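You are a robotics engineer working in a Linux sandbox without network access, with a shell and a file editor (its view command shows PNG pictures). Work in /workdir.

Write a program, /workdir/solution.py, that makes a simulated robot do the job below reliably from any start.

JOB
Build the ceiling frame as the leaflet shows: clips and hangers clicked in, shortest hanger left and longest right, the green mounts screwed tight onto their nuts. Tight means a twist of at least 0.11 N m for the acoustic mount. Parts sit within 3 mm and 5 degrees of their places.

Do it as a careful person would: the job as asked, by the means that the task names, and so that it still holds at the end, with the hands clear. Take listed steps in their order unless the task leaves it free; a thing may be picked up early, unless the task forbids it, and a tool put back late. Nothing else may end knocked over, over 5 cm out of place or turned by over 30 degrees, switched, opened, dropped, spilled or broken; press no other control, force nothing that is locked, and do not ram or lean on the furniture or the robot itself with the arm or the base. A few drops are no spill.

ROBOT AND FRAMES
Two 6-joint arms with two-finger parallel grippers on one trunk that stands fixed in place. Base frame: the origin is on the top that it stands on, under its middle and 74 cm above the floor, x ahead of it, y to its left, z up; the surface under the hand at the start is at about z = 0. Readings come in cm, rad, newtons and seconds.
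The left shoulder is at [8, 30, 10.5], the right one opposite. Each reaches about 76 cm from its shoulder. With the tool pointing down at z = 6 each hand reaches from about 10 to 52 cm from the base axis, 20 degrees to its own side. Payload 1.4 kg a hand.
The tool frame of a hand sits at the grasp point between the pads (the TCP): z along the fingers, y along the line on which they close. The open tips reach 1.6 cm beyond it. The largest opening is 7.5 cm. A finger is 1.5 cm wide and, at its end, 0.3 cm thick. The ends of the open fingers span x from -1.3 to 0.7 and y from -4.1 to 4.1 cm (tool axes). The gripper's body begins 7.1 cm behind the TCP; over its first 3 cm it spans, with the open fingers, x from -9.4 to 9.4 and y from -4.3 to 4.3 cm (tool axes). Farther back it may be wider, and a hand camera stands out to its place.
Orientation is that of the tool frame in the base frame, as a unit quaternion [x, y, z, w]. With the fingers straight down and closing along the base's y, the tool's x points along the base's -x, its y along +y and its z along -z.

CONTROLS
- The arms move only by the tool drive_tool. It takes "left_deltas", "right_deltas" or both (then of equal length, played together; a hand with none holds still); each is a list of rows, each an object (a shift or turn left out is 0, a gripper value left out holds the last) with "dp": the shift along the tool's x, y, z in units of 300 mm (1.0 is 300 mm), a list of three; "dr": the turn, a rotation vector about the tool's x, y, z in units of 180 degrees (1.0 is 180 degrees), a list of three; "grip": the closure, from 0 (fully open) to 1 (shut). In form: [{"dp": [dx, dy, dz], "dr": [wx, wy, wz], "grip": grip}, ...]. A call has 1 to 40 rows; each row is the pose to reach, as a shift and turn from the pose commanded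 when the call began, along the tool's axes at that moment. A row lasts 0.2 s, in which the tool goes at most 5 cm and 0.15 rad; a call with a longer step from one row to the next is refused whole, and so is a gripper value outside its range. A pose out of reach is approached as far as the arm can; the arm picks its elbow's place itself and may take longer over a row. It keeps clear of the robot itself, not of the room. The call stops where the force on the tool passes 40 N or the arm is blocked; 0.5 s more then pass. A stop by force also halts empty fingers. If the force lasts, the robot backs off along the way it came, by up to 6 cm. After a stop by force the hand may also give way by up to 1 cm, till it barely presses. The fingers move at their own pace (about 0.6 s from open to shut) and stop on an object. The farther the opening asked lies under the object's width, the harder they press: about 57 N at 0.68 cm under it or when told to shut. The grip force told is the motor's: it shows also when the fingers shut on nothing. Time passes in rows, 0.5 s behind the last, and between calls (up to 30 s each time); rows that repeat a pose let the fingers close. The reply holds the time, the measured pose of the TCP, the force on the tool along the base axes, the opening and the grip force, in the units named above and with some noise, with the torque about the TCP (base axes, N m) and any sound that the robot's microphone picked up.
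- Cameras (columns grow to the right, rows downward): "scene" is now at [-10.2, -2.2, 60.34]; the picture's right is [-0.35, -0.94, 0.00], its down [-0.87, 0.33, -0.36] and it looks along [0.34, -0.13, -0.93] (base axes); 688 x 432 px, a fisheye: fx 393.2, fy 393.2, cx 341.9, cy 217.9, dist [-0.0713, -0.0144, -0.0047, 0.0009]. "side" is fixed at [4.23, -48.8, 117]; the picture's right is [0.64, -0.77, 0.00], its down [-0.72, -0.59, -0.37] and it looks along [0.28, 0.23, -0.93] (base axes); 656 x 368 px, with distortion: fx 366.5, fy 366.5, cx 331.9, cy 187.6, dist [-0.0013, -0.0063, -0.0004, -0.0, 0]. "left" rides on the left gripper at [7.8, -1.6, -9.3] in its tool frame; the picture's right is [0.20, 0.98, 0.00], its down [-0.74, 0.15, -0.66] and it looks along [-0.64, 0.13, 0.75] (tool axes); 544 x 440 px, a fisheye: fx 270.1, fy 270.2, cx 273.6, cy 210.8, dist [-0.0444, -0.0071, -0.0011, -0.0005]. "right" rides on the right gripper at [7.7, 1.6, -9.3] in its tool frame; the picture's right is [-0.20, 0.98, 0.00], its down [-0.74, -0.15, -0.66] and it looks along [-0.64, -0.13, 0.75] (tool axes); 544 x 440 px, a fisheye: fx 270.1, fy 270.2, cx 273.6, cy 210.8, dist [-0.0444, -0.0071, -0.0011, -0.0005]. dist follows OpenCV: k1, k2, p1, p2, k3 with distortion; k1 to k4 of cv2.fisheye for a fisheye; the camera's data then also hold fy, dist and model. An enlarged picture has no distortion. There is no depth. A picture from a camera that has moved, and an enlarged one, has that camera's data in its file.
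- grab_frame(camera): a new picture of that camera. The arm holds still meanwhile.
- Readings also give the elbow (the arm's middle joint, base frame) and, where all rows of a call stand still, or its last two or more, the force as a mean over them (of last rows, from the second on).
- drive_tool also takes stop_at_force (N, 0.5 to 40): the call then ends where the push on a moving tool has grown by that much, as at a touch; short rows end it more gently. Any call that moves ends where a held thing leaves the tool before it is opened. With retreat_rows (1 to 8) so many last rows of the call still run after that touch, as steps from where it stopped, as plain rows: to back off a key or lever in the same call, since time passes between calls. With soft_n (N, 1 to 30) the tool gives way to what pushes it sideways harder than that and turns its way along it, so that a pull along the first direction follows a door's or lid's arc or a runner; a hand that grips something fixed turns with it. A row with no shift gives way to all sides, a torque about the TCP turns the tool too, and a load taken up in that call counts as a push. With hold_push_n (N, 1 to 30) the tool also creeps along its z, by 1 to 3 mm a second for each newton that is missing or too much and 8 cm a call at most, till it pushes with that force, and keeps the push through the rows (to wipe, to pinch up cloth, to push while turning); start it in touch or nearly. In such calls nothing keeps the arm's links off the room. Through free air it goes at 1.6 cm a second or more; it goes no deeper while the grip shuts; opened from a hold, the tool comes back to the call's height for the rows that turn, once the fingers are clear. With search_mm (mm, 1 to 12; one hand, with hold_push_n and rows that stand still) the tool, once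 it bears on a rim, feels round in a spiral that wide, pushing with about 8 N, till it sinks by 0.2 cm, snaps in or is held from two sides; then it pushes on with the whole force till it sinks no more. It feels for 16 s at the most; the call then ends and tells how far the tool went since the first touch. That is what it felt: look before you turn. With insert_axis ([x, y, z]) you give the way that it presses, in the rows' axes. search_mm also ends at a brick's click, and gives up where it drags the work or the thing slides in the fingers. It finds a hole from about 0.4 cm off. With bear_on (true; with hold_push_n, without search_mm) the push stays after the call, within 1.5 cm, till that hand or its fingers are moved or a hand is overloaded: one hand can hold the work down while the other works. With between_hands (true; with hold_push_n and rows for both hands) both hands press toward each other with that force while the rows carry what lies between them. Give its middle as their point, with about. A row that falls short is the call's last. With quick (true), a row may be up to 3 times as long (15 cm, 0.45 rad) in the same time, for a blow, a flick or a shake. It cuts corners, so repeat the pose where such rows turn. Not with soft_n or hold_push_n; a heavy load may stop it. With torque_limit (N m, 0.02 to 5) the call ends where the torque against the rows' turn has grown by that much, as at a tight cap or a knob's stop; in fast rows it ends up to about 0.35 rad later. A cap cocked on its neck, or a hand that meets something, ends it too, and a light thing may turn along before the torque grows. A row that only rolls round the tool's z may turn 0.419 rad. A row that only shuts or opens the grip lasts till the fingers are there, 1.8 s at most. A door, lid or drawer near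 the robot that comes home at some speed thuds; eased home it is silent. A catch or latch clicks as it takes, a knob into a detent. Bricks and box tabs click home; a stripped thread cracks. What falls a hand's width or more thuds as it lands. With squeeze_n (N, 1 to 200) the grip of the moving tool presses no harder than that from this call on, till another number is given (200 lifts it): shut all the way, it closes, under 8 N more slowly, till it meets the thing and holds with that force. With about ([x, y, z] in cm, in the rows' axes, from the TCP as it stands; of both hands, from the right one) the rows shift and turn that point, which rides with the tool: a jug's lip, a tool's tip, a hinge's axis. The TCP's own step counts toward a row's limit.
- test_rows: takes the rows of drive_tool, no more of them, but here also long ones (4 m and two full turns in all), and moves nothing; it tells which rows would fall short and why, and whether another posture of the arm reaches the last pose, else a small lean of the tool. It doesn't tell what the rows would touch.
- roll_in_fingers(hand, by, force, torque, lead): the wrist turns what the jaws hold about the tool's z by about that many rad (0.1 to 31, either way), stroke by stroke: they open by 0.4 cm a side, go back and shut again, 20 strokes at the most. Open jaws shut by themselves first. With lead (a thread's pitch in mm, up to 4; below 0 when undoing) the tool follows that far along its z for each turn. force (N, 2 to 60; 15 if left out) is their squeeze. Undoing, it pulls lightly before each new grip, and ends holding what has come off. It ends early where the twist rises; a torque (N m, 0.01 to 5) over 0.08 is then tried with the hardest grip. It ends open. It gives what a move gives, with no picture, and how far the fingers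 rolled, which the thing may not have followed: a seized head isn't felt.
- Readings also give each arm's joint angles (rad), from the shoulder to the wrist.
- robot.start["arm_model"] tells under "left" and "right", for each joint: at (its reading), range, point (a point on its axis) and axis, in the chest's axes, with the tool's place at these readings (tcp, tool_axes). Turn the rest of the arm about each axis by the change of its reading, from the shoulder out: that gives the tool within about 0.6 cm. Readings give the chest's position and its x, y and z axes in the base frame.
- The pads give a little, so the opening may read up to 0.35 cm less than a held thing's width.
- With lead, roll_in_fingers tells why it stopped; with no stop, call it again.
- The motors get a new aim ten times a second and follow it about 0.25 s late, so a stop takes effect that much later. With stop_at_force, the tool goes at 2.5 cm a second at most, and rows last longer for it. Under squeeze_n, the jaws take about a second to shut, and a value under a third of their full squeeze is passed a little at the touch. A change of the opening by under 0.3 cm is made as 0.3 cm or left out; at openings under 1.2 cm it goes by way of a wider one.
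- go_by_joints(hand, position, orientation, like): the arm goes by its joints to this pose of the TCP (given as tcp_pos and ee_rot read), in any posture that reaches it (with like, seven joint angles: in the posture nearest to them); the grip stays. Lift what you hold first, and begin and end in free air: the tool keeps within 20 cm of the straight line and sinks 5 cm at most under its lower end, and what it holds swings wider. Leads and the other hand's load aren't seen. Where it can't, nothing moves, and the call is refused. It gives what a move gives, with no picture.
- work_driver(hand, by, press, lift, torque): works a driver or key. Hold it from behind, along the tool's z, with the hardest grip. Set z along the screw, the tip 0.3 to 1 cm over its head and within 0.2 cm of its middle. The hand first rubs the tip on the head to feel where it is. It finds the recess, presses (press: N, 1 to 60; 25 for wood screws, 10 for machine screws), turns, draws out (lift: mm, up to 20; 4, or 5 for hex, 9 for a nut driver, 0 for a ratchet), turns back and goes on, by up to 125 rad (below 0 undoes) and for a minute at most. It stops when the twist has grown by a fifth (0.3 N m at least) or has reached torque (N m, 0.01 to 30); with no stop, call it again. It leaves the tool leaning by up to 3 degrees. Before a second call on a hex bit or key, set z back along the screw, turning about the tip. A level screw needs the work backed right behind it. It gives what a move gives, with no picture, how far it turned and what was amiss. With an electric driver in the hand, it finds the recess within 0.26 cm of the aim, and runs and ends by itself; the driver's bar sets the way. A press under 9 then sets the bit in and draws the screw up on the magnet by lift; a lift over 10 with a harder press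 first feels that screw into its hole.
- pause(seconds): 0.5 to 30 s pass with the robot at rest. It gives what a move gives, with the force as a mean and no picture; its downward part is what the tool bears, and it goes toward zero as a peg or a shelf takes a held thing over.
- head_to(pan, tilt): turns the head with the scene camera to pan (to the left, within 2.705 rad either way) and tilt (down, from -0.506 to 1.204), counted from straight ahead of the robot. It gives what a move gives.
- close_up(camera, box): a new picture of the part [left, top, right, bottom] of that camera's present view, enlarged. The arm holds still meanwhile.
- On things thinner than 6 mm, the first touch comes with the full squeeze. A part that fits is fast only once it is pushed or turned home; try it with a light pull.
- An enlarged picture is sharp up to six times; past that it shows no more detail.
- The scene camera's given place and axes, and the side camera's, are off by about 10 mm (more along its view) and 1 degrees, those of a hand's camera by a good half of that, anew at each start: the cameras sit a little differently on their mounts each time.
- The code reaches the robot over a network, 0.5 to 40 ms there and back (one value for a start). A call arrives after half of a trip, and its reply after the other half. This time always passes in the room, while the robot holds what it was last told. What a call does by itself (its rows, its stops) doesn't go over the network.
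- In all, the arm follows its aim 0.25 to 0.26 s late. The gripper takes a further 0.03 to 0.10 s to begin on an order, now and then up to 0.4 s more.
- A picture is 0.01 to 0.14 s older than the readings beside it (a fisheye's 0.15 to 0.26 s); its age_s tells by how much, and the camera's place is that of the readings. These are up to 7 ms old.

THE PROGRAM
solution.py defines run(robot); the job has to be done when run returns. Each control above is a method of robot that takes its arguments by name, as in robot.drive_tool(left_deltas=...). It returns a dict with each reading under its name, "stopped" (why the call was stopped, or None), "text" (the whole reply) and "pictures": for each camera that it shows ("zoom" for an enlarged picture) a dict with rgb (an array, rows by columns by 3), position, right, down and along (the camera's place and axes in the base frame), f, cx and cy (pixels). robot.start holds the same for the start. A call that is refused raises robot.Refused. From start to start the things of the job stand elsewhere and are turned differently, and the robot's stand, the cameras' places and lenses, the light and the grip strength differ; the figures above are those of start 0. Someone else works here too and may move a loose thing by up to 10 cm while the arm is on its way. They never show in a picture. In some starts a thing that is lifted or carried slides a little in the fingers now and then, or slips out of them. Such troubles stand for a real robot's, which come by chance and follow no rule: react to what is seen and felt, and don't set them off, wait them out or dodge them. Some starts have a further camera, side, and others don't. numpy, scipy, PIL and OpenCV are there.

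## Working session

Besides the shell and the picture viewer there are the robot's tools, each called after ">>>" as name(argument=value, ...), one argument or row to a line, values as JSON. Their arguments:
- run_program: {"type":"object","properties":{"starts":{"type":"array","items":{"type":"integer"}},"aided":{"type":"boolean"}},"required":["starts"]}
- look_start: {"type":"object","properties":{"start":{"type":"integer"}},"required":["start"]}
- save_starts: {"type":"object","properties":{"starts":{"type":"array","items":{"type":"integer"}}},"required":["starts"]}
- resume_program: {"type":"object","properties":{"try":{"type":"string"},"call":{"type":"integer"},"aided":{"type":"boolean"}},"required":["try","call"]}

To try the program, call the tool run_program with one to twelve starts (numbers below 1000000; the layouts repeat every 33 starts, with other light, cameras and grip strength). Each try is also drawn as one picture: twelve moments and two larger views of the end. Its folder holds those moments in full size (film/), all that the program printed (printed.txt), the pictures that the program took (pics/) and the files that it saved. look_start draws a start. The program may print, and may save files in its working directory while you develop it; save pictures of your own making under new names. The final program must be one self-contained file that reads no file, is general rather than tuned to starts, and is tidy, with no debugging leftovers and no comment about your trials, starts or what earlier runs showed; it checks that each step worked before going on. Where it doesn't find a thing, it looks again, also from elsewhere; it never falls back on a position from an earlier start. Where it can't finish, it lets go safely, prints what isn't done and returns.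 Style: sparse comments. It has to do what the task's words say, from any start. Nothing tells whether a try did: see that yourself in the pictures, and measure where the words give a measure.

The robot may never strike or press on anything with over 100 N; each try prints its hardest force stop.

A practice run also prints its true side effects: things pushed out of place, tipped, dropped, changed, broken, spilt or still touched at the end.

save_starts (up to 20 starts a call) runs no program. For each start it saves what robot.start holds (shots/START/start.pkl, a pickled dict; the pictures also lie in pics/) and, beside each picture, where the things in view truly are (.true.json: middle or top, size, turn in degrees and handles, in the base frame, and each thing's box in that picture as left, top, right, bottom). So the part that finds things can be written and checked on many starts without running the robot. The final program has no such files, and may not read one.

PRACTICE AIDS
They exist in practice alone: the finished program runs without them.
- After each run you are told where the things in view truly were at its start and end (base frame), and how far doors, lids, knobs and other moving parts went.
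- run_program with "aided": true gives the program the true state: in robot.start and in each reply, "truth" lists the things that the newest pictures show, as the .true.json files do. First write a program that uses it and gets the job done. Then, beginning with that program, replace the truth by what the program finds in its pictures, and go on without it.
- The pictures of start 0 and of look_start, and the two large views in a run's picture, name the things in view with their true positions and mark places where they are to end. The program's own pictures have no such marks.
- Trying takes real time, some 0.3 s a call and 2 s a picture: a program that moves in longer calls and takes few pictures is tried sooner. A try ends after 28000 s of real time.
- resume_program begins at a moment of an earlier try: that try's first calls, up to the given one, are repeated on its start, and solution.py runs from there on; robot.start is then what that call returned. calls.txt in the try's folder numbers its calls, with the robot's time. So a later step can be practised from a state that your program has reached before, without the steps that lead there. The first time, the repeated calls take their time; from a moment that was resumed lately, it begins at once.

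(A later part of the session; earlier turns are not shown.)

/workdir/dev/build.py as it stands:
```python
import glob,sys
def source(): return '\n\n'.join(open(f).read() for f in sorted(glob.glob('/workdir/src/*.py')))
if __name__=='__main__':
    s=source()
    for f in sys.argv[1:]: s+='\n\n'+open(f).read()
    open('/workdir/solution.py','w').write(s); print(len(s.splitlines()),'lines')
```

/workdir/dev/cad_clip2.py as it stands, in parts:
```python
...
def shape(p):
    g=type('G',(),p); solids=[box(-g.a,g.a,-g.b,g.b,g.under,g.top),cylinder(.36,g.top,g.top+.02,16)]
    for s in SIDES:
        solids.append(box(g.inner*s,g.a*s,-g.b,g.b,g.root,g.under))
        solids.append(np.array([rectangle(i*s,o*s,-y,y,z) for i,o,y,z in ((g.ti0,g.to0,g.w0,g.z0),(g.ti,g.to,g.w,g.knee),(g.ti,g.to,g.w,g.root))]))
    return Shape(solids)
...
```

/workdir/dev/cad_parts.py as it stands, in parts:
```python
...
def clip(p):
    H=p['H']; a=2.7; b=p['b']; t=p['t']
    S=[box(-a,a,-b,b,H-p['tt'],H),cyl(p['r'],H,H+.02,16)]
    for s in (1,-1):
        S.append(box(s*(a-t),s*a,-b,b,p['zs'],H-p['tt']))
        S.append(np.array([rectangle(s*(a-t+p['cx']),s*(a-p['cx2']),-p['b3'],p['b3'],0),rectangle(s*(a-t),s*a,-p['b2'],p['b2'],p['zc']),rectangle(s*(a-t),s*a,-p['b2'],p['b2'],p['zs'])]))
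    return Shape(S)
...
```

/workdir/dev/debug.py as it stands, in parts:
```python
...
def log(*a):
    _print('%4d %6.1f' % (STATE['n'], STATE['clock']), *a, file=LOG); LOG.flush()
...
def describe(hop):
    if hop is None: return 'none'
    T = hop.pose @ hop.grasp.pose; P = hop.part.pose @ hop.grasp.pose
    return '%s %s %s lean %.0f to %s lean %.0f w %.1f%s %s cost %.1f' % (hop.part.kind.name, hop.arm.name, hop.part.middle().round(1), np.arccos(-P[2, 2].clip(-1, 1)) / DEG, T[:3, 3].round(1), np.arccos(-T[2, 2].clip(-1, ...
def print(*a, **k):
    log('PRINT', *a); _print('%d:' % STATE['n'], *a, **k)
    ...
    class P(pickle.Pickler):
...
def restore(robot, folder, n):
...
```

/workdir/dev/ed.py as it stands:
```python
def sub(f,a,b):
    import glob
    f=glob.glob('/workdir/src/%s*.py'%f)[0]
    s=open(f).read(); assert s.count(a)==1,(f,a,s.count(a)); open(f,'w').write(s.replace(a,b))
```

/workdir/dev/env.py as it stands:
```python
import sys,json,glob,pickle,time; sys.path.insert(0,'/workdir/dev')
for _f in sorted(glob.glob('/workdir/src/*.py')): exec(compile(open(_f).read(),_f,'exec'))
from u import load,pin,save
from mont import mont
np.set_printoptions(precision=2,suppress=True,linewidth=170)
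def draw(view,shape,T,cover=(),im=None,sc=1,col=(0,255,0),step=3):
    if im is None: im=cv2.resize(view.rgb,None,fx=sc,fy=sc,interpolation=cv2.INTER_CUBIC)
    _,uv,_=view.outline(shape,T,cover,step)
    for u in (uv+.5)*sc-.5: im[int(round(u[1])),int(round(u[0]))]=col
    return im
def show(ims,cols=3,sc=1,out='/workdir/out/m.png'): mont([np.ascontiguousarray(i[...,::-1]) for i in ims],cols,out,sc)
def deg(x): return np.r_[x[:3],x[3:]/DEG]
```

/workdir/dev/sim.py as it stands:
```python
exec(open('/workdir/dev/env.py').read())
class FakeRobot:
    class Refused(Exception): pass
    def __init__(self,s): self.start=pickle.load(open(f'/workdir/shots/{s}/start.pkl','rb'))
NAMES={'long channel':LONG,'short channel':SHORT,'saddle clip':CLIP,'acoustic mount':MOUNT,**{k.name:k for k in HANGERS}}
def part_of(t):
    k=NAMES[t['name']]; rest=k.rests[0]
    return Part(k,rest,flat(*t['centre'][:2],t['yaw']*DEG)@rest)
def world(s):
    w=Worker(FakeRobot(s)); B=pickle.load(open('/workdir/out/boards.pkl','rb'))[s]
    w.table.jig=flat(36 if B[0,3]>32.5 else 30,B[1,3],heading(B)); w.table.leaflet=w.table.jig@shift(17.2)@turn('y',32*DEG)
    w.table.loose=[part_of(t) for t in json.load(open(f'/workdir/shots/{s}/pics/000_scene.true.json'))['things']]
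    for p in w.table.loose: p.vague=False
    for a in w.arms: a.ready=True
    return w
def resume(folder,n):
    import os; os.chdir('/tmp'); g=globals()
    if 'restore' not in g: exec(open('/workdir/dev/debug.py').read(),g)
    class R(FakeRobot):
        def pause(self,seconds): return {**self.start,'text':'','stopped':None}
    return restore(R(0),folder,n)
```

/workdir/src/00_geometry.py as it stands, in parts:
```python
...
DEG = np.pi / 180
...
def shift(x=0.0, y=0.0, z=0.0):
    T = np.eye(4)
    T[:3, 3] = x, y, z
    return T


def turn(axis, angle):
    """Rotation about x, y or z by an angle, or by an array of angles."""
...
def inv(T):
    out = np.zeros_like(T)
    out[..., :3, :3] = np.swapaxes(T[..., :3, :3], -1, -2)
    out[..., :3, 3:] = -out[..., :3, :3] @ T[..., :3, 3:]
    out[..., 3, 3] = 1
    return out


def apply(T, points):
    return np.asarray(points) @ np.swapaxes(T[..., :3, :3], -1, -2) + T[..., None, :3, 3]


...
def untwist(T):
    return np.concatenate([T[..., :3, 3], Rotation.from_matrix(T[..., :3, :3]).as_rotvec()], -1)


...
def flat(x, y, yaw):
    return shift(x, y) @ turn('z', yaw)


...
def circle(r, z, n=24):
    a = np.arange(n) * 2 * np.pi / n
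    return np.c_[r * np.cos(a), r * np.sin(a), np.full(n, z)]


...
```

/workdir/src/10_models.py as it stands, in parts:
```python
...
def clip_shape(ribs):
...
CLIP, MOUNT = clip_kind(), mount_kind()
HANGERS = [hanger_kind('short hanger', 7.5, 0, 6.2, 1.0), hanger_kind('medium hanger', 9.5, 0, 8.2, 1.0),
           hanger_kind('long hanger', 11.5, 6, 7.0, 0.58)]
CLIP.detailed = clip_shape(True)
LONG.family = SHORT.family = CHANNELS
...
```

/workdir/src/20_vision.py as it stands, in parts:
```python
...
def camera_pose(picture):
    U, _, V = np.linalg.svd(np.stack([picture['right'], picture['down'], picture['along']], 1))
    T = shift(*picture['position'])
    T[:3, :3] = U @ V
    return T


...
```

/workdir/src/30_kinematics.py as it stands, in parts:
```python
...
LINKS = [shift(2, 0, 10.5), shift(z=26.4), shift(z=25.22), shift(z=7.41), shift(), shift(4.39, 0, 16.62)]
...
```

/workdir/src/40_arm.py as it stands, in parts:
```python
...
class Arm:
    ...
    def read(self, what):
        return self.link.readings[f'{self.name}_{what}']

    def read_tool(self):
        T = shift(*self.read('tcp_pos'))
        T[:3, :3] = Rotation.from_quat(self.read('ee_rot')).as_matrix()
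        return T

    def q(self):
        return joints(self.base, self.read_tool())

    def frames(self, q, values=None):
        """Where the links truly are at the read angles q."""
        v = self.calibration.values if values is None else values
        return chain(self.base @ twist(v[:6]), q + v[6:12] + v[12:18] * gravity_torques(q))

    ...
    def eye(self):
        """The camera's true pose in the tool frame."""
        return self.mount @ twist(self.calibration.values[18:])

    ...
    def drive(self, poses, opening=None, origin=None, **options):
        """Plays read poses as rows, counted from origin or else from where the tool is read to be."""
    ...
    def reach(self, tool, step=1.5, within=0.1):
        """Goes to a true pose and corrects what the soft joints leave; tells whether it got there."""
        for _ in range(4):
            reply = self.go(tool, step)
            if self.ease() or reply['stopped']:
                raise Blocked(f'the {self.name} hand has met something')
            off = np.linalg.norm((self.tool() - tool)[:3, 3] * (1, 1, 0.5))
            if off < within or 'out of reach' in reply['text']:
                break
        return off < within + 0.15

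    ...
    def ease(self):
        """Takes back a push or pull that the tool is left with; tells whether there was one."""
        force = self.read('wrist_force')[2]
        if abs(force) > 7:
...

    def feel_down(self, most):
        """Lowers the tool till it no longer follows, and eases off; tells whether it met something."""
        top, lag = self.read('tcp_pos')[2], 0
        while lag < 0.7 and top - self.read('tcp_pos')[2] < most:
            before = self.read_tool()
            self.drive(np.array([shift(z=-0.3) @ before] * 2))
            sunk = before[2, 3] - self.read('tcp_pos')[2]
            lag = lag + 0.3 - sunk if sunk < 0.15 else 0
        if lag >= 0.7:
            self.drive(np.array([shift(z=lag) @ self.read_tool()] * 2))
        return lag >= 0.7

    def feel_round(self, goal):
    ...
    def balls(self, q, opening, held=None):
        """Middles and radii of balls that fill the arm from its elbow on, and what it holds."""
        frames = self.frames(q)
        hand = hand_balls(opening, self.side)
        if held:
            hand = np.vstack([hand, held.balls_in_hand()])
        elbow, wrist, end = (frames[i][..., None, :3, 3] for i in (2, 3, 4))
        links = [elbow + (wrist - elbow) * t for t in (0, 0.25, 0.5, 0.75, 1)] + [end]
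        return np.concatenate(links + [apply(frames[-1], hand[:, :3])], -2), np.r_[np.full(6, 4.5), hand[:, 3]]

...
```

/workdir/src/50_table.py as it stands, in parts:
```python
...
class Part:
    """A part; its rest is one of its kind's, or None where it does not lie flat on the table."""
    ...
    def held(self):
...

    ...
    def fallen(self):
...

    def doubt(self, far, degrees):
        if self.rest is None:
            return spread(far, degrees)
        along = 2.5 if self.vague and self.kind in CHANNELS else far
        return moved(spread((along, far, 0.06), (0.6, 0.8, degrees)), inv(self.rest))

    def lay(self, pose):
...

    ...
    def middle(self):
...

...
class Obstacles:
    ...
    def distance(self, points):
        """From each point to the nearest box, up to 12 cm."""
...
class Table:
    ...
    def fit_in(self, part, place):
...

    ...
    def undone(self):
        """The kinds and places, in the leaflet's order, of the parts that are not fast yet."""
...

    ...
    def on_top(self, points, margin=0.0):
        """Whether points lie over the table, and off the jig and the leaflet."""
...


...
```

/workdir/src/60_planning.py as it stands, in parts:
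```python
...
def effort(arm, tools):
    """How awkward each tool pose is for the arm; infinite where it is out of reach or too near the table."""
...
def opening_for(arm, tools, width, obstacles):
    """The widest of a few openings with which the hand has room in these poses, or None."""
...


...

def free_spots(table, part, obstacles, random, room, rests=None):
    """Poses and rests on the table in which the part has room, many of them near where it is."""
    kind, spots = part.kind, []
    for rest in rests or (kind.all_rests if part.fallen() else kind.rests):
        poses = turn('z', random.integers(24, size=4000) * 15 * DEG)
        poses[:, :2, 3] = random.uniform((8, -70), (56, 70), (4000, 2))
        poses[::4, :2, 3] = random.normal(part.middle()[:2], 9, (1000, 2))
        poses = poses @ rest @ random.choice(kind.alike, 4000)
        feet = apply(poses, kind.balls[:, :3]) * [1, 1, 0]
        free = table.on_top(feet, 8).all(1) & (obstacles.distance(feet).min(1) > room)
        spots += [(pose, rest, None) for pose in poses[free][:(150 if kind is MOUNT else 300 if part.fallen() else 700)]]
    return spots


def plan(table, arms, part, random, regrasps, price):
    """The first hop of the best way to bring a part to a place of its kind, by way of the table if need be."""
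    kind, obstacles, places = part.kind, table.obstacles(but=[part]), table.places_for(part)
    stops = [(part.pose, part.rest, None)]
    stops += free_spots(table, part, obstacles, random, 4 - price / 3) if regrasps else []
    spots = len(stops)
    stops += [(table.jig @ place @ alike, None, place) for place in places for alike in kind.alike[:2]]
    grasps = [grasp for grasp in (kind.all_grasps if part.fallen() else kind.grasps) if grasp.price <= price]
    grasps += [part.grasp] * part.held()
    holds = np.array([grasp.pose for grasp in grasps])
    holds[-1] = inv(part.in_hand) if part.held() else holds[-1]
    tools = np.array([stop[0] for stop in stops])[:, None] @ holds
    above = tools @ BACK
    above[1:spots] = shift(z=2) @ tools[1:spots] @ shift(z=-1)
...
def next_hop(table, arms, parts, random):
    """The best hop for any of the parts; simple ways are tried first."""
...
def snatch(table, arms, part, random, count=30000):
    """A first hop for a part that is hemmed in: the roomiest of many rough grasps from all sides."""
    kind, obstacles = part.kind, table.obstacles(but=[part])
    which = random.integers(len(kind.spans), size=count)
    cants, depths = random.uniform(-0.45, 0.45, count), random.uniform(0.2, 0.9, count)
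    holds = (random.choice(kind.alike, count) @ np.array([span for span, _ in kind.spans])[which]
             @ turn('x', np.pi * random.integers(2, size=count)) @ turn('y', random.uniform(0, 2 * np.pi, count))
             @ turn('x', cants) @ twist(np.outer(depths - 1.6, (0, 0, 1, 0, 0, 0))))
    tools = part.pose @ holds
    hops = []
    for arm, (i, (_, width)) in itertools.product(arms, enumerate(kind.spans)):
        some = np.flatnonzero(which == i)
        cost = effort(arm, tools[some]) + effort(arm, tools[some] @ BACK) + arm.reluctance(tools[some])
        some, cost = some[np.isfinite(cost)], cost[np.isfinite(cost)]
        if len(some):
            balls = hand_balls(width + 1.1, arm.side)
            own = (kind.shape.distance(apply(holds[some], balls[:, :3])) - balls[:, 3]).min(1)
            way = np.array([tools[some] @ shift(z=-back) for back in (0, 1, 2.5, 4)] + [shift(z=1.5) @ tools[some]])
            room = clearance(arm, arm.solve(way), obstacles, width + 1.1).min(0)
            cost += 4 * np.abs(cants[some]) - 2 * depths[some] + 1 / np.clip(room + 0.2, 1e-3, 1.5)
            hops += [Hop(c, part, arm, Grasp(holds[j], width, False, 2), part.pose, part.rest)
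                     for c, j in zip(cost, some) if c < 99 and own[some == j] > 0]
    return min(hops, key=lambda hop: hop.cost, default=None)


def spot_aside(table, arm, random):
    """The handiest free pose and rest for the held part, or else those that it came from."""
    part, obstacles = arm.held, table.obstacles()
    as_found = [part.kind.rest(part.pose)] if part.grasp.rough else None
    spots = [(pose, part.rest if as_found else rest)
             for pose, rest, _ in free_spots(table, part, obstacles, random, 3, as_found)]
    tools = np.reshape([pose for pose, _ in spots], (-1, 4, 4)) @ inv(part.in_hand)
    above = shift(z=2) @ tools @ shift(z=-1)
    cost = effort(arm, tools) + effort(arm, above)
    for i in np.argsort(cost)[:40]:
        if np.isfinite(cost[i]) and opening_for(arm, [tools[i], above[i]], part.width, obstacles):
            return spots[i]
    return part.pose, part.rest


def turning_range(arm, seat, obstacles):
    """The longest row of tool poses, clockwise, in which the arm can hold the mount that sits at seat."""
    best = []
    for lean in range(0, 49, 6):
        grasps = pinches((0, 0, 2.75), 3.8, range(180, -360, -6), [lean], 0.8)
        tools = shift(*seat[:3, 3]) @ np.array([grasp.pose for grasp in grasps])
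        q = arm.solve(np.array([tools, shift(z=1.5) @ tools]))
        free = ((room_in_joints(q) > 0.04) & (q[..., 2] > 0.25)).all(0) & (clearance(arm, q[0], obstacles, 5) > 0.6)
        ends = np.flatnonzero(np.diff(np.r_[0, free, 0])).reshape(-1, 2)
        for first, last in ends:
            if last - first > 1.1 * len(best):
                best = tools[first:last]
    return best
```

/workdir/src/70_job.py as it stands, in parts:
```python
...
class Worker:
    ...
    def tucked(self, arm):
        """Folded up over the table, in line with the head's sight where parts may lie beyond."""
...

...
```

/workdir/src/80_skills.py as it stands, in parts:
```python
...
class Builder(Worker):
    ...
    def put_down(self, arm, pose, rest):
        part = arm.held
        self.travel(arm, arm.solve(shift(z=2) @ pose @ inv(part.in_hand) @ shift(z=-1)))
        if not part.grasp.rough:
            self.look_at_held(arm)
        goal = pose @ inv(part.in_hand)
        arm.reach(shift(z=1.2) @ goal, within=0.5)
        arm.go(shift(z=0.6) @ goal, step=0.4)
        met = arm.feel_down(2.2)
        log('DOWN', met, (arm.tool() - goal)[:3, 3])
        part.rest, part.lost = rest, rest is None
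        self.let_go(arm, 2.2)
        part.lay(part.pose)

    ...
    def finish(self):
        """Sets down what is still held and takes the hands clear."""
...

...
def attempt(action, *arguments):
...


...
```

View /workdir/runs/048_start26/film.png

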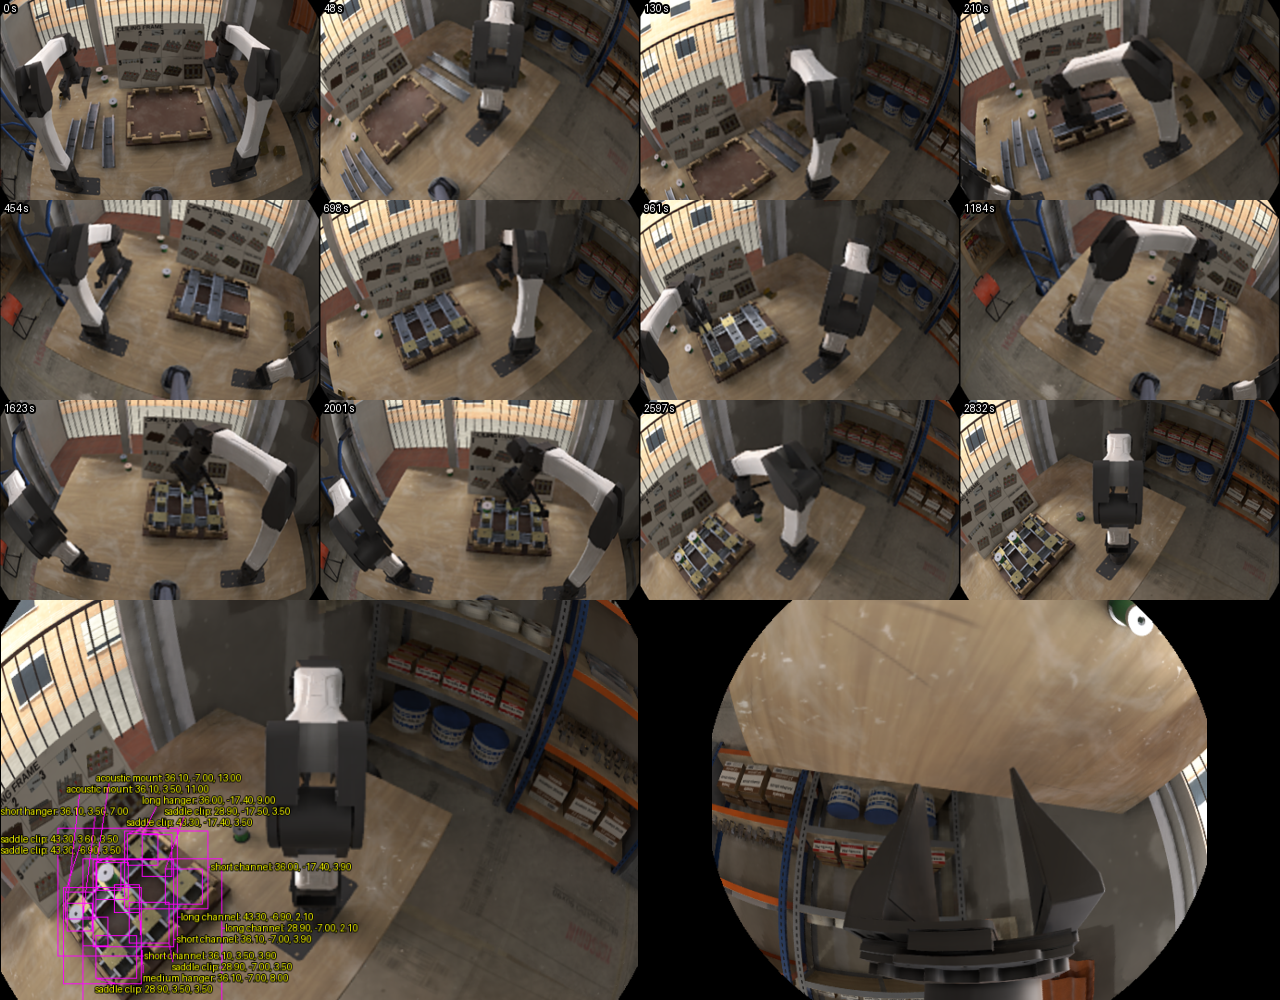

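```bash
cd /workdir && cat > /tmp/t.py <<'E'
exec(open('/workdir/dev/sim.py').read())
ims=[]
for s,cam in ((0,'side'),(0,'scene')):
    w=Worker(FakeRobot(s)); P=w.link.start['pictures'][cam]; C=camera_pose(P); sc=5
    for a in w.arms:
        im=cv2.resize(P['rgb'],None,fx=sc,fy=sc,interpolation=cv2.INTER_CUBIC); im=(255*(im/255)**.55).astype('u1')
        def px(X):
            Q=apply(inv(C),X); r=np.linalg.norm(Q[:,:2],axis=1,keepdims=True); th=np.arctan2(r,Q[:,2:])
            rr=th*(1-.0713*th**2-.0144*th**4) if cam=='scene' else np.tan(th)
            return (Q[:,:2]/r*rr*P['f']+[P['cx'],P['cy']]+.5)*sc, np.linalg.norm(Q,axis=1)
        m,r=a.balls(a.q(),7.5); uv,d=px(m)
        for i in (3,4,5,-3): cv2.circle(im,tuple(uv[i].astype(int)),int(r[i]/d[i]*P['f']*sc),(0,255,0),1)
        F=a.frames(a.q())[4]; u2,d2=px(apply(F,[(-4.5,0,0),(4.5,0,0)]))
        cv2.circle(im,tuple(u2[0].astype(int)),int(3.6/d2[0]*P['f']*sc),(255,0,0),1)
        u,v=np.clip(uv[5].astype(int),300,np.array(im.shape[1::-1])-300); ims.append(im[v-300:v+300,u-300:u+300])
show(ims,2,0.8)
E
python3 /tmp/t.py
```

```text
(no output)
```

View /workdir/out/m.png

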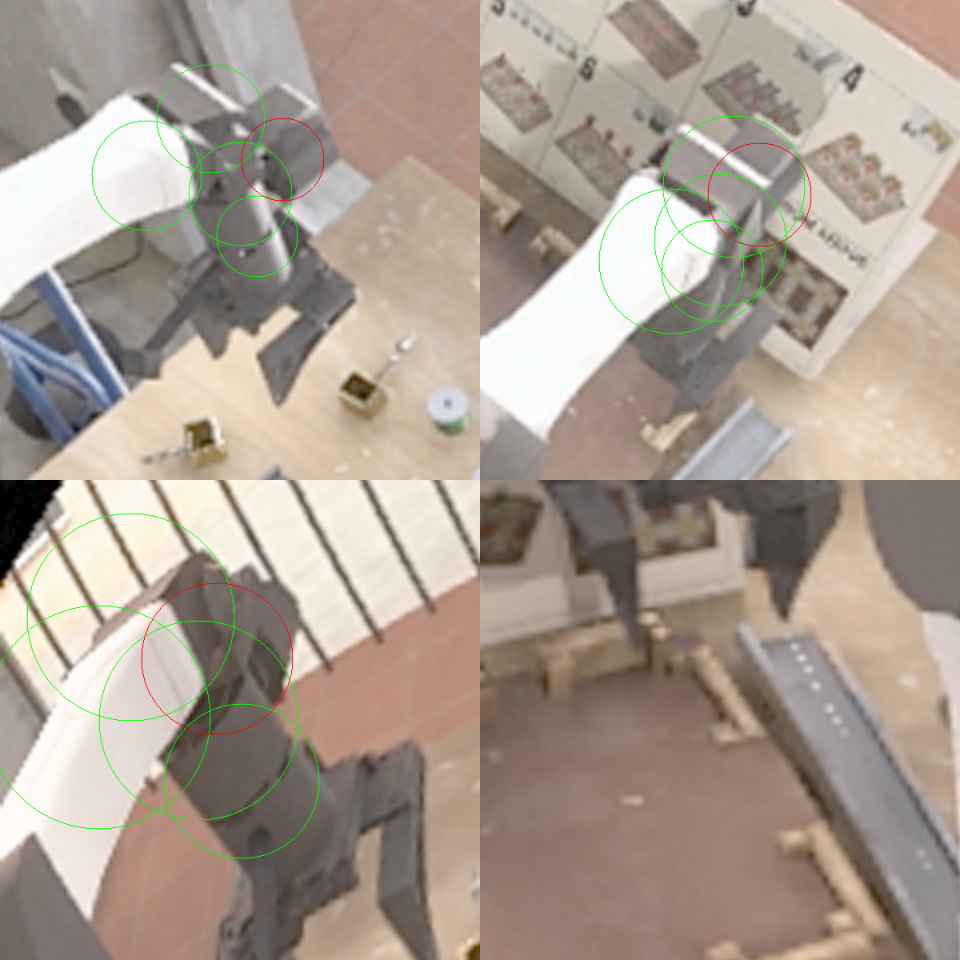

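```bash
cd /workdir && grep -h " HOP mount" runs/042*/log.txt | awk '{print $(NF-2)}' | sort | uniq -c; grep " HOP mount" runs/042_start54/log.txt | cut -c1-150; diff <(grep -n "alike" /tmp/src_bak1/60*.py) <(grep -n "alike" src/60*.py) | cut -c1-200; cat dev/t_plan.py
```

```text
    114 PLACE
     28 spot
 900 1254.4 HOP mount right [52.   0.2  1.5] lean 32 to [ 34.7 -36.5  16.9] lean 32 w 3.8 PLACE cost 4.1
 910 1266.4 HOP mount right [52.2 -0.   1.5] lean 32 to [ 34.7 -36.5  16.9] lean 32 w 3.8 PLACE cost 3.6
 935 1296.6 HOP mount right [ 35.2 -36.5  15. ] lean 16 to [ 35. -26.  15.] lean 16 w 3.8 PLACE cost 3.4
 944 1307.5 HOP mount right [ 35.2 -36.4  15.1] lean 16 to [ 35. -26.  15.] lean 16 w 3.8 PLACE cost 3.0
 967 1336.9 HOP mount right [ 35.2 -26.   13. ] lean 16 to [ 35.  -15.6  13. ] lean 16 w 3.8 PLACE cost 3.2
 976 1348.7 HOP mount right [ 35.  -26.1  13.1] lean 16 to [ 35.  -15.6  13. ] lean 16 w 3.8 PLACE cost 3.0
1046 1538.0 HOP mount right [51.  10.8  1.5] lean 40 to [ 34.7 -36.8  16.9] lean 40 w 3.8 PLACE cost 5.1
1056 1550.4 HOP mount right [51.  11.1  1.5] lean 40 to [ 34.7 -36.8  16.9] lean 40 w 3.8 PLACE cost 4.1
1072 1586.9 HOP mount right [51.  11.1  1.5] lean 40 to [ 34.8 -36.9  16.9] lean 40 w 3.8 PLACE cost 4.2
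1093 1615.9 HOP mount right [ 35.2 -36.5  15. ] lean 16 to [ 35. -26.  15.] lean 16 w 3.8 PLACE cost 3.4
1102 1627.4 HOP mount right [ 35.2 -36.5  15.1] lean 16 to [ 35. -26.  15.] lean 16 w 3.8 PLACE cost 3.0
1186 1836.4 HOP mount left [59.4  9.7  1.5] lean 40 to [32.3  1.6  3.4] lean 40 w 3.8 spot cost 7.3
1196 1852.3 HOP mount left [59.5  9.5  1.5] lean 40 to [16.5 -3.9  3.4] lean 40 w 3.8 spot cost 6.6
1209 1868.4 HOP mount right [17.  -4.7  1.5] lean 16 to [ 34.9 -36.5  17. ] lean 16 w 3.8 PLACE cost 3.4
1221 1886.3 HOP mount right [16.8 -4.8  1.5] lean 16 to [ 34.9 -36.5  17. ] lean 16 w 3.8 PLACE cost 3.1
1c1,3
< 87:    stops += [(table.jig @ place @ alike, None, place) for place in places for alike in kind.alike[:2]]
---
> 94:        poses = poses @ rest @ random.choice(kind.alike, 4000)
> 107:    stops += [(table.jig @ place @ alike, None, place) for place in places for alike in kind.alike[:2]]
> 171:    holds = (random.choice(kind.alike, count) @ np.array([span for span, _ in kind.spans])[which]
exec(open('/workdir/dev/sim.py').read())
def own(arm,T): return off_body(arm,arm.solve(T))
for s in map(int,sys.argv[1:]):
    w=world(s); t=w.table; t0=time.time(); out=[]; turns=[]
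    for a in w.arms: a.q=lambda a=a:w.tucked(a)
    while t.undone():
        kind,place=t.undone()[0]
        cands=[p for p in t.loose if p.kind is kind]
        if not cands: break
        h=next_hop(t,w.arms,cands,w.random)
        if not h:
            p=cands[0]; out.append('FAIL(%s %s)'%(kind.name,p.middle()[:2].round())); t.fit_in(p,place); p.fast=True; continue
        seq=''; part=h.part
        for _ in range(6):
            T=h.pose@h.grasp.pose; o=own(h.arm,h.part.pose@h.grasp.pose)
            seq+='%s%d'%(h.arm.name[0].upper(),np.arccos(-T[2,2])/DEG+.5)+'r'*h.grasp.rough+'o'*(h.grasp.price>0 and not h.grasp.rough)+('!%.1f'%o)*bool(o<2.5)
            a=h.arm; a.q=lambda a=a:w.tucked(a); P=h.part.pose@h.grasp.pose; ob=t.obstacles(arm=w.other(a))
            op=opening_for(a,[P,P@shift(z=-1),P@BACK],h.grasp.width,t.obstacles([part]))
            if not route(a,a.solve(P@BACK),ob,op,w.random): seq+='[noway]'
            e=min(a.solve(P)[2],a.solve(T)[2]); seq+=('(e%.2f)'%e)*bool(e<.6)
            a.q=lambda a=a,P=P:a.solve(shift(z=4)@P); a.held=part; part.in_hand=inv(h.grasp.pose); ob=t.obstacles(arm=w.other(a))
            if not route(a,a.solve(shift(z=2)@T@shift(z=-1) if h.place is None else shift(z=kind.entry+1.5)@T),ob,h.grasp.width,w.random): seq+='[nocarry]'
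            a.held=part.in_hand=None; a.q=lambda a=a:w.tucked(a)
            if h.place is not None: break
            h.part.rest,h.part.pose=h.rest,h.pose; h=next_hop(t,w.arms,[h.part],w.random)
            if h is None: break
        if h is None or h.place is None: out.append('LOST '+kind.name+seq); t.fit_in(part,place); part.fast=True; continue
        if len(seq)>3: out.append(kind.name[0]+kind.name.split()[-1][0]+':'+seq)
        t.fit_in(h.part,h.place); part.fast=True
    for k,place in STEPS[-1]:
        for p in [p for p in t.fitted if p.kind is MOUNT]: t.fitted.remove(p)
        for _,o in STEPS[-1]:
            if o is not place: p=Part(MOUNT,None,t.jig@o); t.fitted.append(p)
        turns.append(max(6*len(turning_range(a,t.jig@place,t.obstacles())) for a in w.arms))
    print(s,int(t.jig[1,3]),' '.join(out),turns,'%.0fs'%(time.time()-t0),flush=True)
```

```bash
cd /workdir && cat > /tmp/e.py <<'E'
exec(open('/workdir/dev/ed.py').read())
s=open('/workdir/src/60_planning.py').read()
a=s.index('def free_spots'); b=s.index('def plan(')
sub('60',s[a:b],'''def free_spots(table, part, obstacles, random, room, rest):
    """Poses on the table in which the part has room in this rest, many of them near where it is."""
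    kind = part.kind
    poses = turn('z', random.integers(24, size=4000) * 15 * DEG)
    poses[:, :2, 3] = random.uniform((8, -70), (56, 70), (4000, 2))
    poses[::4, :2, 3] = random.normal(part.middle()[:2], 9, (1000, 2))
    poses = poses @ rest @ turn('z', np.pi * random.integers(2, size=4000))
    feet = apply(poses, kind.balls[:, :3]) * [1, 1, 0]
    free = table.on_top(feet, 8).all(1) & (obstacles.distance(feet).min(1) > room)
    return poses[free][:(150 if kind is MOUNT else 300 if part.fallen() else 700)]


''')
sub('60','''    stops += free_spots(table, part, obstacles, random, 4 - price / 3) if regrasps else []
''','''    for rest in part.rests() if regrasps else ():
        stops += [(pose, rest, None) for pose in free_spots(table, part, obstacles, random, 4 - price / 3, rest)]
''')
sub('60','for alike in kind.alike[:2]]','for alike in kind.alike]')
sub('60','''            cost += 4 * np.abs(cants[some]) - 2 * depths[some] + 1 / np.clip(room + 0.2, 1e-3, 1.5)
''','''            cost += 4 * np.abs(cants[some]) - 2 * depths[some] + 1 / np.clip(room + 0.2, 1e-3, 1.5)
            cost += 20 * np.maximum(0.65 - np.abs(tools[some, 2, 0]), 0) * (part.rest is ON_HEAD)
''')
a=s.index('def spot_aside'); b=s.index('def turning_range')
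sub('60',s[a:b],'''def spot_aside(table, arm, random):
    """A handy free pose and rest for the held part, or else those that it came from."""
    part, obstacles = arm.held, table.obstacles()
    ways = [(part.kind.rest(part.pose), part.rest)] if part.grasp.rough else [(rest, rest) for rest in part.rests()]
    if part.rest is ON_HEAD:
        # Let go aslant, the mount topples onto its side, from where it can be righted
        tool = part.pose @ inv(part.in_hand)
        ways.insert(0, (MOUNT.rest(tool @ turn('y', np.copysign(78 * DEG, -tool[2, 0])) @ part.in_hand), ON_SIDE))
    for tilt, rest in ways:
        poses = free_spots(table, part, obstacles, random, 3, tilt)
        tools = poses @ inv(part.in_hand)
        above = shift(z=2) @ tools @ shift(z=-1)
        cost = effort(arm, tools) + effort(arm, above)
        for i in np.argsort(cost)[:40]:
            if np.isfinite(cost[i]) and opening_for(arm, [tools[i], above[i]], part.width, obstacles):
                return poses[i], rest
    return part.pose, part.rest


''')
sub('50','''    def doubt(self, far, degrees):''','''    def rests(self):
        return self.kind.all_rests if self.fallen() else self.kind.rests

    def doubt(self, far, degrees):''')
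sub('10','''CLIP.detailed = clip_shape(True)''','''ON_HEAD, ON_SIDE = MOUNT.all_rests[1:]
CLIP.detailed = clip_shape(True)''')
sub('40','''        elbow, wrist, end = (frames[i][..., None, :3, 3] for i in (2, 3, 4))
        links = [elbow + (wrist - elbow) * t for t in (0, 0.25, 0.5, 0.75, 1)] + [end]
        return np.concatenate(links + [apply(frames[-1], hand[:, :3])], -2), np.r_[np.full(6, 4.5), hand[:, 3]]''',
'''        middles = [apply(frames[2], np.linspace(0, LINKS[2][:3, 3], 5)), apply(frames[4], [(0, 0, 0), (-6, 0, 0)]),
                   apply(frames[-1], hand[:, :3])]
        return np.concatenate(middles, -2), np.r_[np.full(6, 4.5), 3.8, hand[:, 3]]''')
sub('40',"if self.ease() or reply['stopped']:","if self.ease() or reply['stopped'] or 'leant on' in reply['text']:")
E
python3 /tmp/e.py
cat > dev/t_odd.py <<'E'
exec(open('/workdir/dev/sim.py').read())
rng=np.random.default_rng(int(sys.argv[1])); KS={'m':MOUNT,'c':CLIP,'s':HANGERS[0],'l':HANGERS[2]}
for trial in range(int(sys.argv[2])):
  for key in sys.argv[3]:
    kind=KS[key]
    for ri,rest in enumerate(kind.all_rests):
        if ri<len(kind.rests): continue
        s=int(rng.integers(33)); w=world(s); t=w.table; t0=time.time()
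        for a in w.arms: a.q=lambda a=a:w.tucked(a)
        while t.undone()[0][0] is not kind:
            k,place=t.undone()[0]; c=[p for p in t.loose if p.kind is k]
            p=c[0] if c else Part(k,None,np.eye(4))
            if not c: t.loose.append(p)
            t.fit_in(p,place); p.fast=True
        c=[p for p in t.loose if p.kind is kind]; p=c[0] if c else Part(kind,None,np.eye(4))
        if not c: t.loose.append(p)
        while True:
            p.rest,p.pose=rest,flat(rng.uniform(12,58),t.jig[1,3]+rng.uniform(-45,45),rng.uniform(0,7))@rest
            if t.on_top(p.middle(),3) and t.obstacles([p]).distance(p.middle()[None])[0]>kind.shape.radius+1: break
        at=p.middle()[:2].round(); seq=[]
        for _ in range(8):
            h=next_hop(t,w.arms,[p],w.random); sn=h is None; h=h or snatch(t,w.arms,p,w.random)
            if h is None: seq.append('NONE'); break
            a=h.arm; a.held=p; p.in_hand,p.grasp,p.width=inv(h.grasp.pose),h.grasp,h.grasp.width
            h2=next_hop(t,w.arms,[p],w.random); pose,r=(h2.pose,h2.rest) if h2 else spot_aside(t,a,w.random)
            a.held=p.in_hand=None
            if h2 and h2.place is not None: seq.append('PLACE'); break
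            p.rest=r; p.lay(pose); seq.append('s'*sn+'a'*(h2 is None)+str([x is r for x in kind.all_rests].index(True)))
        print('ok  ' if seq[-1]=='PLACE' else 'FAIL',kind.name,ri,s,at,' '.join(seq),'%.0fs'%(time.time()-t0),flush=True)
E
(python3 dev/t_odd.py 1 5 m > /tmp/o1.txt 2>&1 &) ; python3 dev/t_odd.py 2 2 csl; sleep 5; cat /tmp/o1.txt
```

```text
ok   clip 1 27 [26. 10.] 3 0 PLACE 9s
ok   clip 2 8 [15.  3.] 2 0 PLACE 7s
ok   clip 3 10 [ 17. -43.] 0 PLACE 4s
ok   short hanger 2 18 [43. 15.] 1 PLACE 2s
ok   long hanger 2 14 [32. 27.] 1 PLACE 2s
ok   clip 1 13 [33.  9.] 3 0 PLACE 8s
ok   clip 2 14 [ 31. -35.] 2 0 PLACE 6s
ok   clip 3 12 [13. 54.] 3 0 PLACE 6s
ok   short hanger 2 9 [ 48. -60.] 1 PLACE 2s
ok   long hanger 2 14 [ 27. -49.] 2 1 PLACE 5s
ok   mount 1 15 [ 56. -49.] sa2 0 PLACE 7s
ok   mount 2 16 [18. 15.] 0 PLACE 3s
ok   mount 1 16 [57. 65.] sa2 0 PLACE 7s
ok   mount 2 8 [41. 48.] 2 0 PLACE 5s
ok   mount 1 25 [14. -4.] sa2 0 PLACE 10s
ok   mount 2 30 [15. 36.] s2 0 PLACE 8s
ok   mount 1 7 [24. 35.] sa2 0 PLACE 8s
ok   mount 2 19 [36. -4.] 0 PLACE 2s
```

```bash
cd /workdir && (python3 dev/t_plan.py $(seq 0 2 32) > /tmp/p1.txt 2>&1 &) ; timeout 570 python3 dev/t_plan.py $(seq 1 2 31) > /tmp/p2.txt 2>&1; cat /tmp/p1.txt /tmp/p2.txt | sort -n | cut -c1-200; grep -l restore exp/*.py; cat exp/t13.py
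```

```text
0 -16 sc:L0R0 cc:R42(e0.44) sh:L52R12 mh:L18R52R12 lh:L0rL60R12 [168, 150, 150] 13s
1 12 cc:R0L6 cc:R24L6 cc:R24L6 sh:L52L6 mh:L24rL52L12 lh:L4L60L24 [246, 150, 138] 12s
2 0 cc:R24L12 sh:L2L52L12 mh:L0rL52R18 lh:L60R18 [216, 132, 132] 10s
3 -11 cc:R24R24 sh:L2L52R18 mh:L18L52R12 lh:L68R12 mm:L0R16 [150, 150, 150] 11s
4 -16 sc:L0R8 cc:R36R12 sh:L16rL52R12 mh:L24rL52R12 lh:L8rL60R12 mm:L32R16 [168, 156, 150] 13s
5 24 cc:R0L0 cc:R0L6 cc:R12L6 cc:R12L6 sh:L42R52L6 mh:L40rR52L12 lh:L20R60L12 mm:L49rL16 [246, 180, 150] 22s
6 -17 sc:L0R0 sc:L8R8 sh:L68R12 mh:L52R12 lh:L0rL60R12 mm:L32R16 mm:L32R16 [168, 162, 150] 13s
7 4 cc:R0L6 cc:R24L18 sh:L8rL52L6 mh:L52L18 lh:L0rL60R18 [240, 150, 132] 12s
8 23 cc:R0L6 cc:R0L6 cc:R6L6 cc:R12L6 cc:L24!0.8 sh:L40rR52L6 mh:L48rR52L12 lh:L60L12 [246, 180, 138] 20s
9 -16 sc:L0R8 sh:L2L52R12 mh:L18R52R12 lh:L68R12 [168, 150, 150] 12s
10 -15 sc:L8oR8 cc:R30R12 sh:L68R12 mh:L2R52R12 lh:L60!2.1R12 [168, 150, 150] 13s
11 -1 cc:R18!2.1 cc:R12R30 sh:L52L6 mh:L8rL52R12 lh:L68R12 [246, 150, 150] 12s
12 23 lc:R16L0 cc:R6L6 cc:R6L6 cc:R12L6 sh:L26R52L6 mh:L32rR52L12 lh:L60L12 [246, 186, 138] 15s
13 -27 sc:R8!2.3 cc:R36(e0.56) sh:L52R6 mh:L52R12 lh:L60R12 mm:L48(e0.48)R16 [246, 186, 150] 9s
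14 -8 sc:L16!1.9 sh:L68L12 mh:L52R12 lh:L0rL60R12 mm:L16R16 [162, 138, 144] 11s
15 -16 lc:R40R0 sc:L0R0 sh:L52R12 mh:L16rL52R12 lh:L0rL60R12 mm:L8R16 [156, 162, 150] 14s
16 23 cc:R0L6 cc:R6L6 cc:R6L6 cc:L12L6 cc:R42L6 sh:L32rL52L6 mh:L26R52L12 lh:L60L12 [246, 186, 138] 18s
17 12 lc:R0L0 cc:R0L6 cc:R6L6 cc:R0L6 sh:L18R52L6 mh:L32rR52L12 lh:L68L24 [246, 150, 138] 15s
18 -16 sc:L0R8 cc:R48R12 sh:L2L52R12 mh:L16rL52R12 lh:L60R12 [168, 150, 150] 11s
19 -26 cc:R54R6 sh:L68R6 mh:L24rL52R12 lh:L60R12 mm:L32R16 [246, 186, 150] 11s
20 -28 lc:R0rR0 cc:R36(e0.56) cc:R52r(e0.41)R6 sh:L60R6 mh:L52R12 lh:L68!1.5R12 mm:L16R16 [246, 186, 144] 13s
21 -25 sc:R8!1.0 cc:R42R6 cc:R54(e0.43)R6 sh:L52R6 mh:L18R52R12 lh:R44!1.6L60R12 [246, 180, 144] 12s
22 -6 sc:R0o!0.8 cc:R24L18 sh:L2L52L12 mh:L6L52R12 lh:L0rL60R12 mm:L0R16 [150, 144, 138] 14s
23 -16 sc:L0R8 cc:R30R12 sh:L2L52R12 mh:L52R12 lh:L8rL60R12 [168, 156, 150] 11s
24 25 cc:L18!1.8 cc:R0L0 cc:R30L6 sh:L16rL52L6 mh:L34R52L12 lh:L4R60L12 mm:L55r(e0.29)L16 [246, 180, 132] 15s
25 -6 sc:R8!2.5 sh:L2L52L12 mh:L8rL52R12 lh:L0rL60R12 [150, 144, 138] 12s
26 -8 sc:L16R8 cc:R12L18 sh:L52L12 mh:L16rL52R12 lh:L8rL60R12 [150, 138, 144] 13s
27 -17 sc:L0R8 sh:L2L52R12 mh:L10R52R12 lh:L68R12 mm:L32R16 [174, 162, 150] 13s
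29 9 cc:R0L0 cc:R12L12 sh:L10L52L6 mh:L52L12 lh:L0rL60R18 [246, 174, 144] 13s
31 23 cc:R0L0 cc:R6L6 cc:R18L6 cc:R30L6 sh:L34R52L6 mh:L68L12 lh:L16rL60L12 [246, 180, 138] 14s
exp/gather.py
exp/t2.py
exp/t3.py
exp/t4.py
exp/t5.py
exp/t8.py
exp/t9.py
def _run(robot):
    w = Builder(robot); arm = w.arms[1]
    for q2 in (0.3, 0.45, 0.6):
        q = np.array([-0.3, 1.1 - 0.55 * q2, q2, 1.45 - 0.3 * q2, -0.2, -0.7]); arm.follow([arm.q(), q]); robot.pause(seconds=3); w.link('pause', seconds=0.5)
        for rows, hold in ((1, 1), (6, 1), (3, 4)):
            for d in (-0.6, 0.6):
                here = arm.read_tool(); aim = shift(z=d) @ here
                arm.drive(here @ twist(np.outer(np.r_[np.arange(1, rows + 1) / rows, np.ones(hold)], untwist(inv(here) @ aim))))
                out = []
                for k in range(5):
                    out.append('%.2f/%.2f/%.0f' % (*(arm.read_tool() - aim)[[0, 2], 3], arm.read('wrist_force')[0])); w.link('pause', seconds=0.5)
                _print('q2 %.2f rows %d+%d d %.1f' % (arm.q()[2], rows, hold, d), *out)
```

```bash
cd /workdir && grep -n "log(" src/*.py | grep -v "np.log" | cut -c1-110; sed -i '/^ *log(/d' src/*.py && python3 - <<'E'
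exec(open('/workdir/dev/ed.py').read())
sub('80',"        met = arm.feel_down(2.2)\n","        arm.feel_down(2.2)\n")
sub('40','''"""Lowers the tool till it no longer follows, and eases off; tells whether it met something."""''','''"""Lowers the tool till it no longer follows, and eases off."""''')
sub('40','''            self.drive(np.array([shift(z=lag) @ self.read_tool()] * 2))
        return lag >= 0.7
''','''            self.drive(np.array([shift(z=lag) @ self.read_tool()] * 2))
''')
open('/workdir/dev/debug.py','a').write('''
def logged(owner, name, tag, text):
    fn = owner[name] if isinstance(owner, dict) else getattr(owner, name)
    def g(*a, **k):
        try: r = fn(*a, **k)
        except Trouble:
            if name == 'screw_down': log(tag, text(None, *a))
            raise
        log(tag, text(r, *a)); return r
    owner.__setitem__(name, g) if isinstance(owner, dict) else setattr(owner, name, g)
logged(globals(), 'next_hop', 'HOP', lambda r, *a: describe(r))
logged(globals(), 'snatch', 'HOP', lambda r, *a: 'snatch ' + describe(r))
logged(globals(), 'spot_aside', 'HOP', lambda r, t, arm, rnd: 'aside %s tilt %.0f' % (r[0][:3, 3], np.arccos(r[0][2, 2].clip(-1, 1)) / DEG))
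logged(globals(), 'changed_spots', 'CHANGES', lambda r, *a: [s.round(0).tolist() for s in r[:4]])
logged(Hunt, 'strays', 'STRAY', lambda r, *a: r)
logged(Builder, 'aim', 'AIM', lambda r, w, arm, place: '%s %s' % ((arm.tool() @ arm.held.in_hand - r @ arm.held.in_hand)[:3, 3], untwist(arm.tool() @ inv(r))[3:] / DEG))
logged(Builder, 'find_on_rod', 'MOUNT', lambda r, w, arm, part: '%s height %.2f place z %.1f' % (arm.name, r[1], part.place[2, 3]))
logged(Builder, 'screw_down', 'TURNED', lambda r, w, part: '%d %s' % (part.turned, part.fast))
''')
E
cat > exp/resume.py <<'E'
def _run(robot):
    w, _ = restore(robot, '048_start15', 1384)
    for _ in range(14):
        if w.table.undone(): attempt(w.advance)
    w.finish(); print([k.name for k, _ in w.table.undone()])
E
grep -n "feel_down" src/*.py; python3 dev/build.py dev/debug.py exp/resume.py; sed -n 1383,1386p runs/048_start15/calls.txt
```

```text
src/50_table.py:176:        log('STRAY', self.cells[best], '%.3f' % clutter[best])
src/50_table.py:252:    log('CHANGES', [(spots[i].round(0).tolist(), round(float(change[v[i], u[i]]), 3)) for 
src/80_skills.py:89:        log('DOWN', met, (arm.tool() - goal)[:3, 3])
src/80_skills.py:124:            log('LINEUP', off, untwist(arm.tool() @ inv(goal))[3:] / DEG)
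src/80_skills.py:146:        log('PRESS', force, self.link.snaps > snaps)
src/80_skills.py:158:        log('INSPECT', part.kind.name, '%.2f' % fit.score, fit.count, deg(untwist(inv(fra
src/80_skills.py:177:        log('SEATED', (arm.tool() - goal)[:3, 3])
src/80_skills.py:180:            log('SEARCHED', (arm.tool() - goal)[:3, 3])
src/80_skills.py:210:        log('MOUNT', arm.name, '%.2f' % fit.score, (inv(seat) @ fit.pose)[:3, 3], 'eye', 
src/80_skills.py:250:        log('TURNED', part.turned, part.fast)
src/80_skills.py:294:        log('HOP', describe(hop))
src/40_arm.py:224:    def feel_down(self, most):
src/80_skills.py:88:        arm.feel_down(2.2)
src/80_skills.py:172:        arm.feel_down(2.0)
2331 lines
1383 2318.2 s drive_tool
1384 2319.2 s pause
1385 2328.2 s drive_tool
1386 2328.2 s close_up
```

>>> resume_program(
  try="048_start15",
  call=1384,
  aided=true,
)

```text
start 15: the program ran to its end; ended at 2752 s after 208 calls; force stops 0; side effects: none; picture: runs/049_start15/film.png
truly, at the start (base frame, cm): long channel middle [36.4, -40.9, 0.9], turned -1.0 degrees; long channel middle [39.1, -75.8, 0.9], turned 178.0 degrees; short channel middle [33.9, 6.6, 0.9], turned -2.0 degrees; short channel middle [31.8, 15.2, 0.9], turned 3.0 degrees; short channel middle [26.5, 22.6, 0.9], turned 0.0 degrees; saddle clip middle [19.5, -50.3, 1.6], turned 158.0 degrees; saddle clip middle [11.6, -59.1, 1.6], turned -36.0 degrees; saddle clip middle [35.2, -59.4, 1.6], turned -131.0 degrees; saddle clip middle [25.7, -59.0, 1.6], turned 81.0 degrees; saddle clip middle [40.4, -48.9, 1.6], turned -24.0 degrees; saddle clip middle [40.8, -67.6, 1.6], turned 18.0 degrees; short hanger middle [37.7, 37.0, 1.3], turned -123.0 degrees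; medium hanger middle [50.2, 37.0, 1.3], turned -148.0 degrees; long hanger middle [21.0, 34.3, 1.0], turned 133.0 degrees; acoustic mount middle [59.5, 9.1, 1.5], turned 127.0 degrees; acoustic mount middle [48.8, 19.6, 1.5], turned -177.0 degrees
truly, at the end (base frame, cm): long channel middle [28.9, -17.0, 2.1], turned 90.0 degrees; long channel middle [43.2, -17.0, 2.1], turned -90.0 degrees; short channel middle [36.0, -27.5, 3.9], turned 0.0 degrees; short channel middle [36.0, -6.5, 3.9], turned 0.0 degrees; short channel middle [36.0, -17.0, 3.9], turned 180.0 degrees; saddle clip middle [43.2, -6.5, 3.5], turned 90.0 degrees; saddle clip middle [28.9, -17.0, 3.5], turned 90.0 degrees; saddle clip middle [43.2, -27.5, 3.5], turned -90.0 degrees; saddle clip middle [28.9, -6.5, 3.5], turned 89.0 degrees; saddle clip middle [43.2, -17.0, 3.5], turned 90.0 degrees; saddle clip middle [28.9, -27.5, 3.5], turned 89.0 degrees; short hanger middle [36.0, -6.5, 7.0], turned 0.0 degrees; medium hanger middle [36.0, -17.0, 8.0], turned 0.0 degrees; long hanger middle [36.0, -27.5, 9.0], turned 0.0 degrees; acoustic mount middle [36.0, -6.5, 11.0], turned 121.0 degrees; acoustic mount middle [36.0, -17.0, 13.0], turned -49.0 degrees
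1441: Setback: the mount is gone
1592: []
real 449 s, cpu 46 s
```

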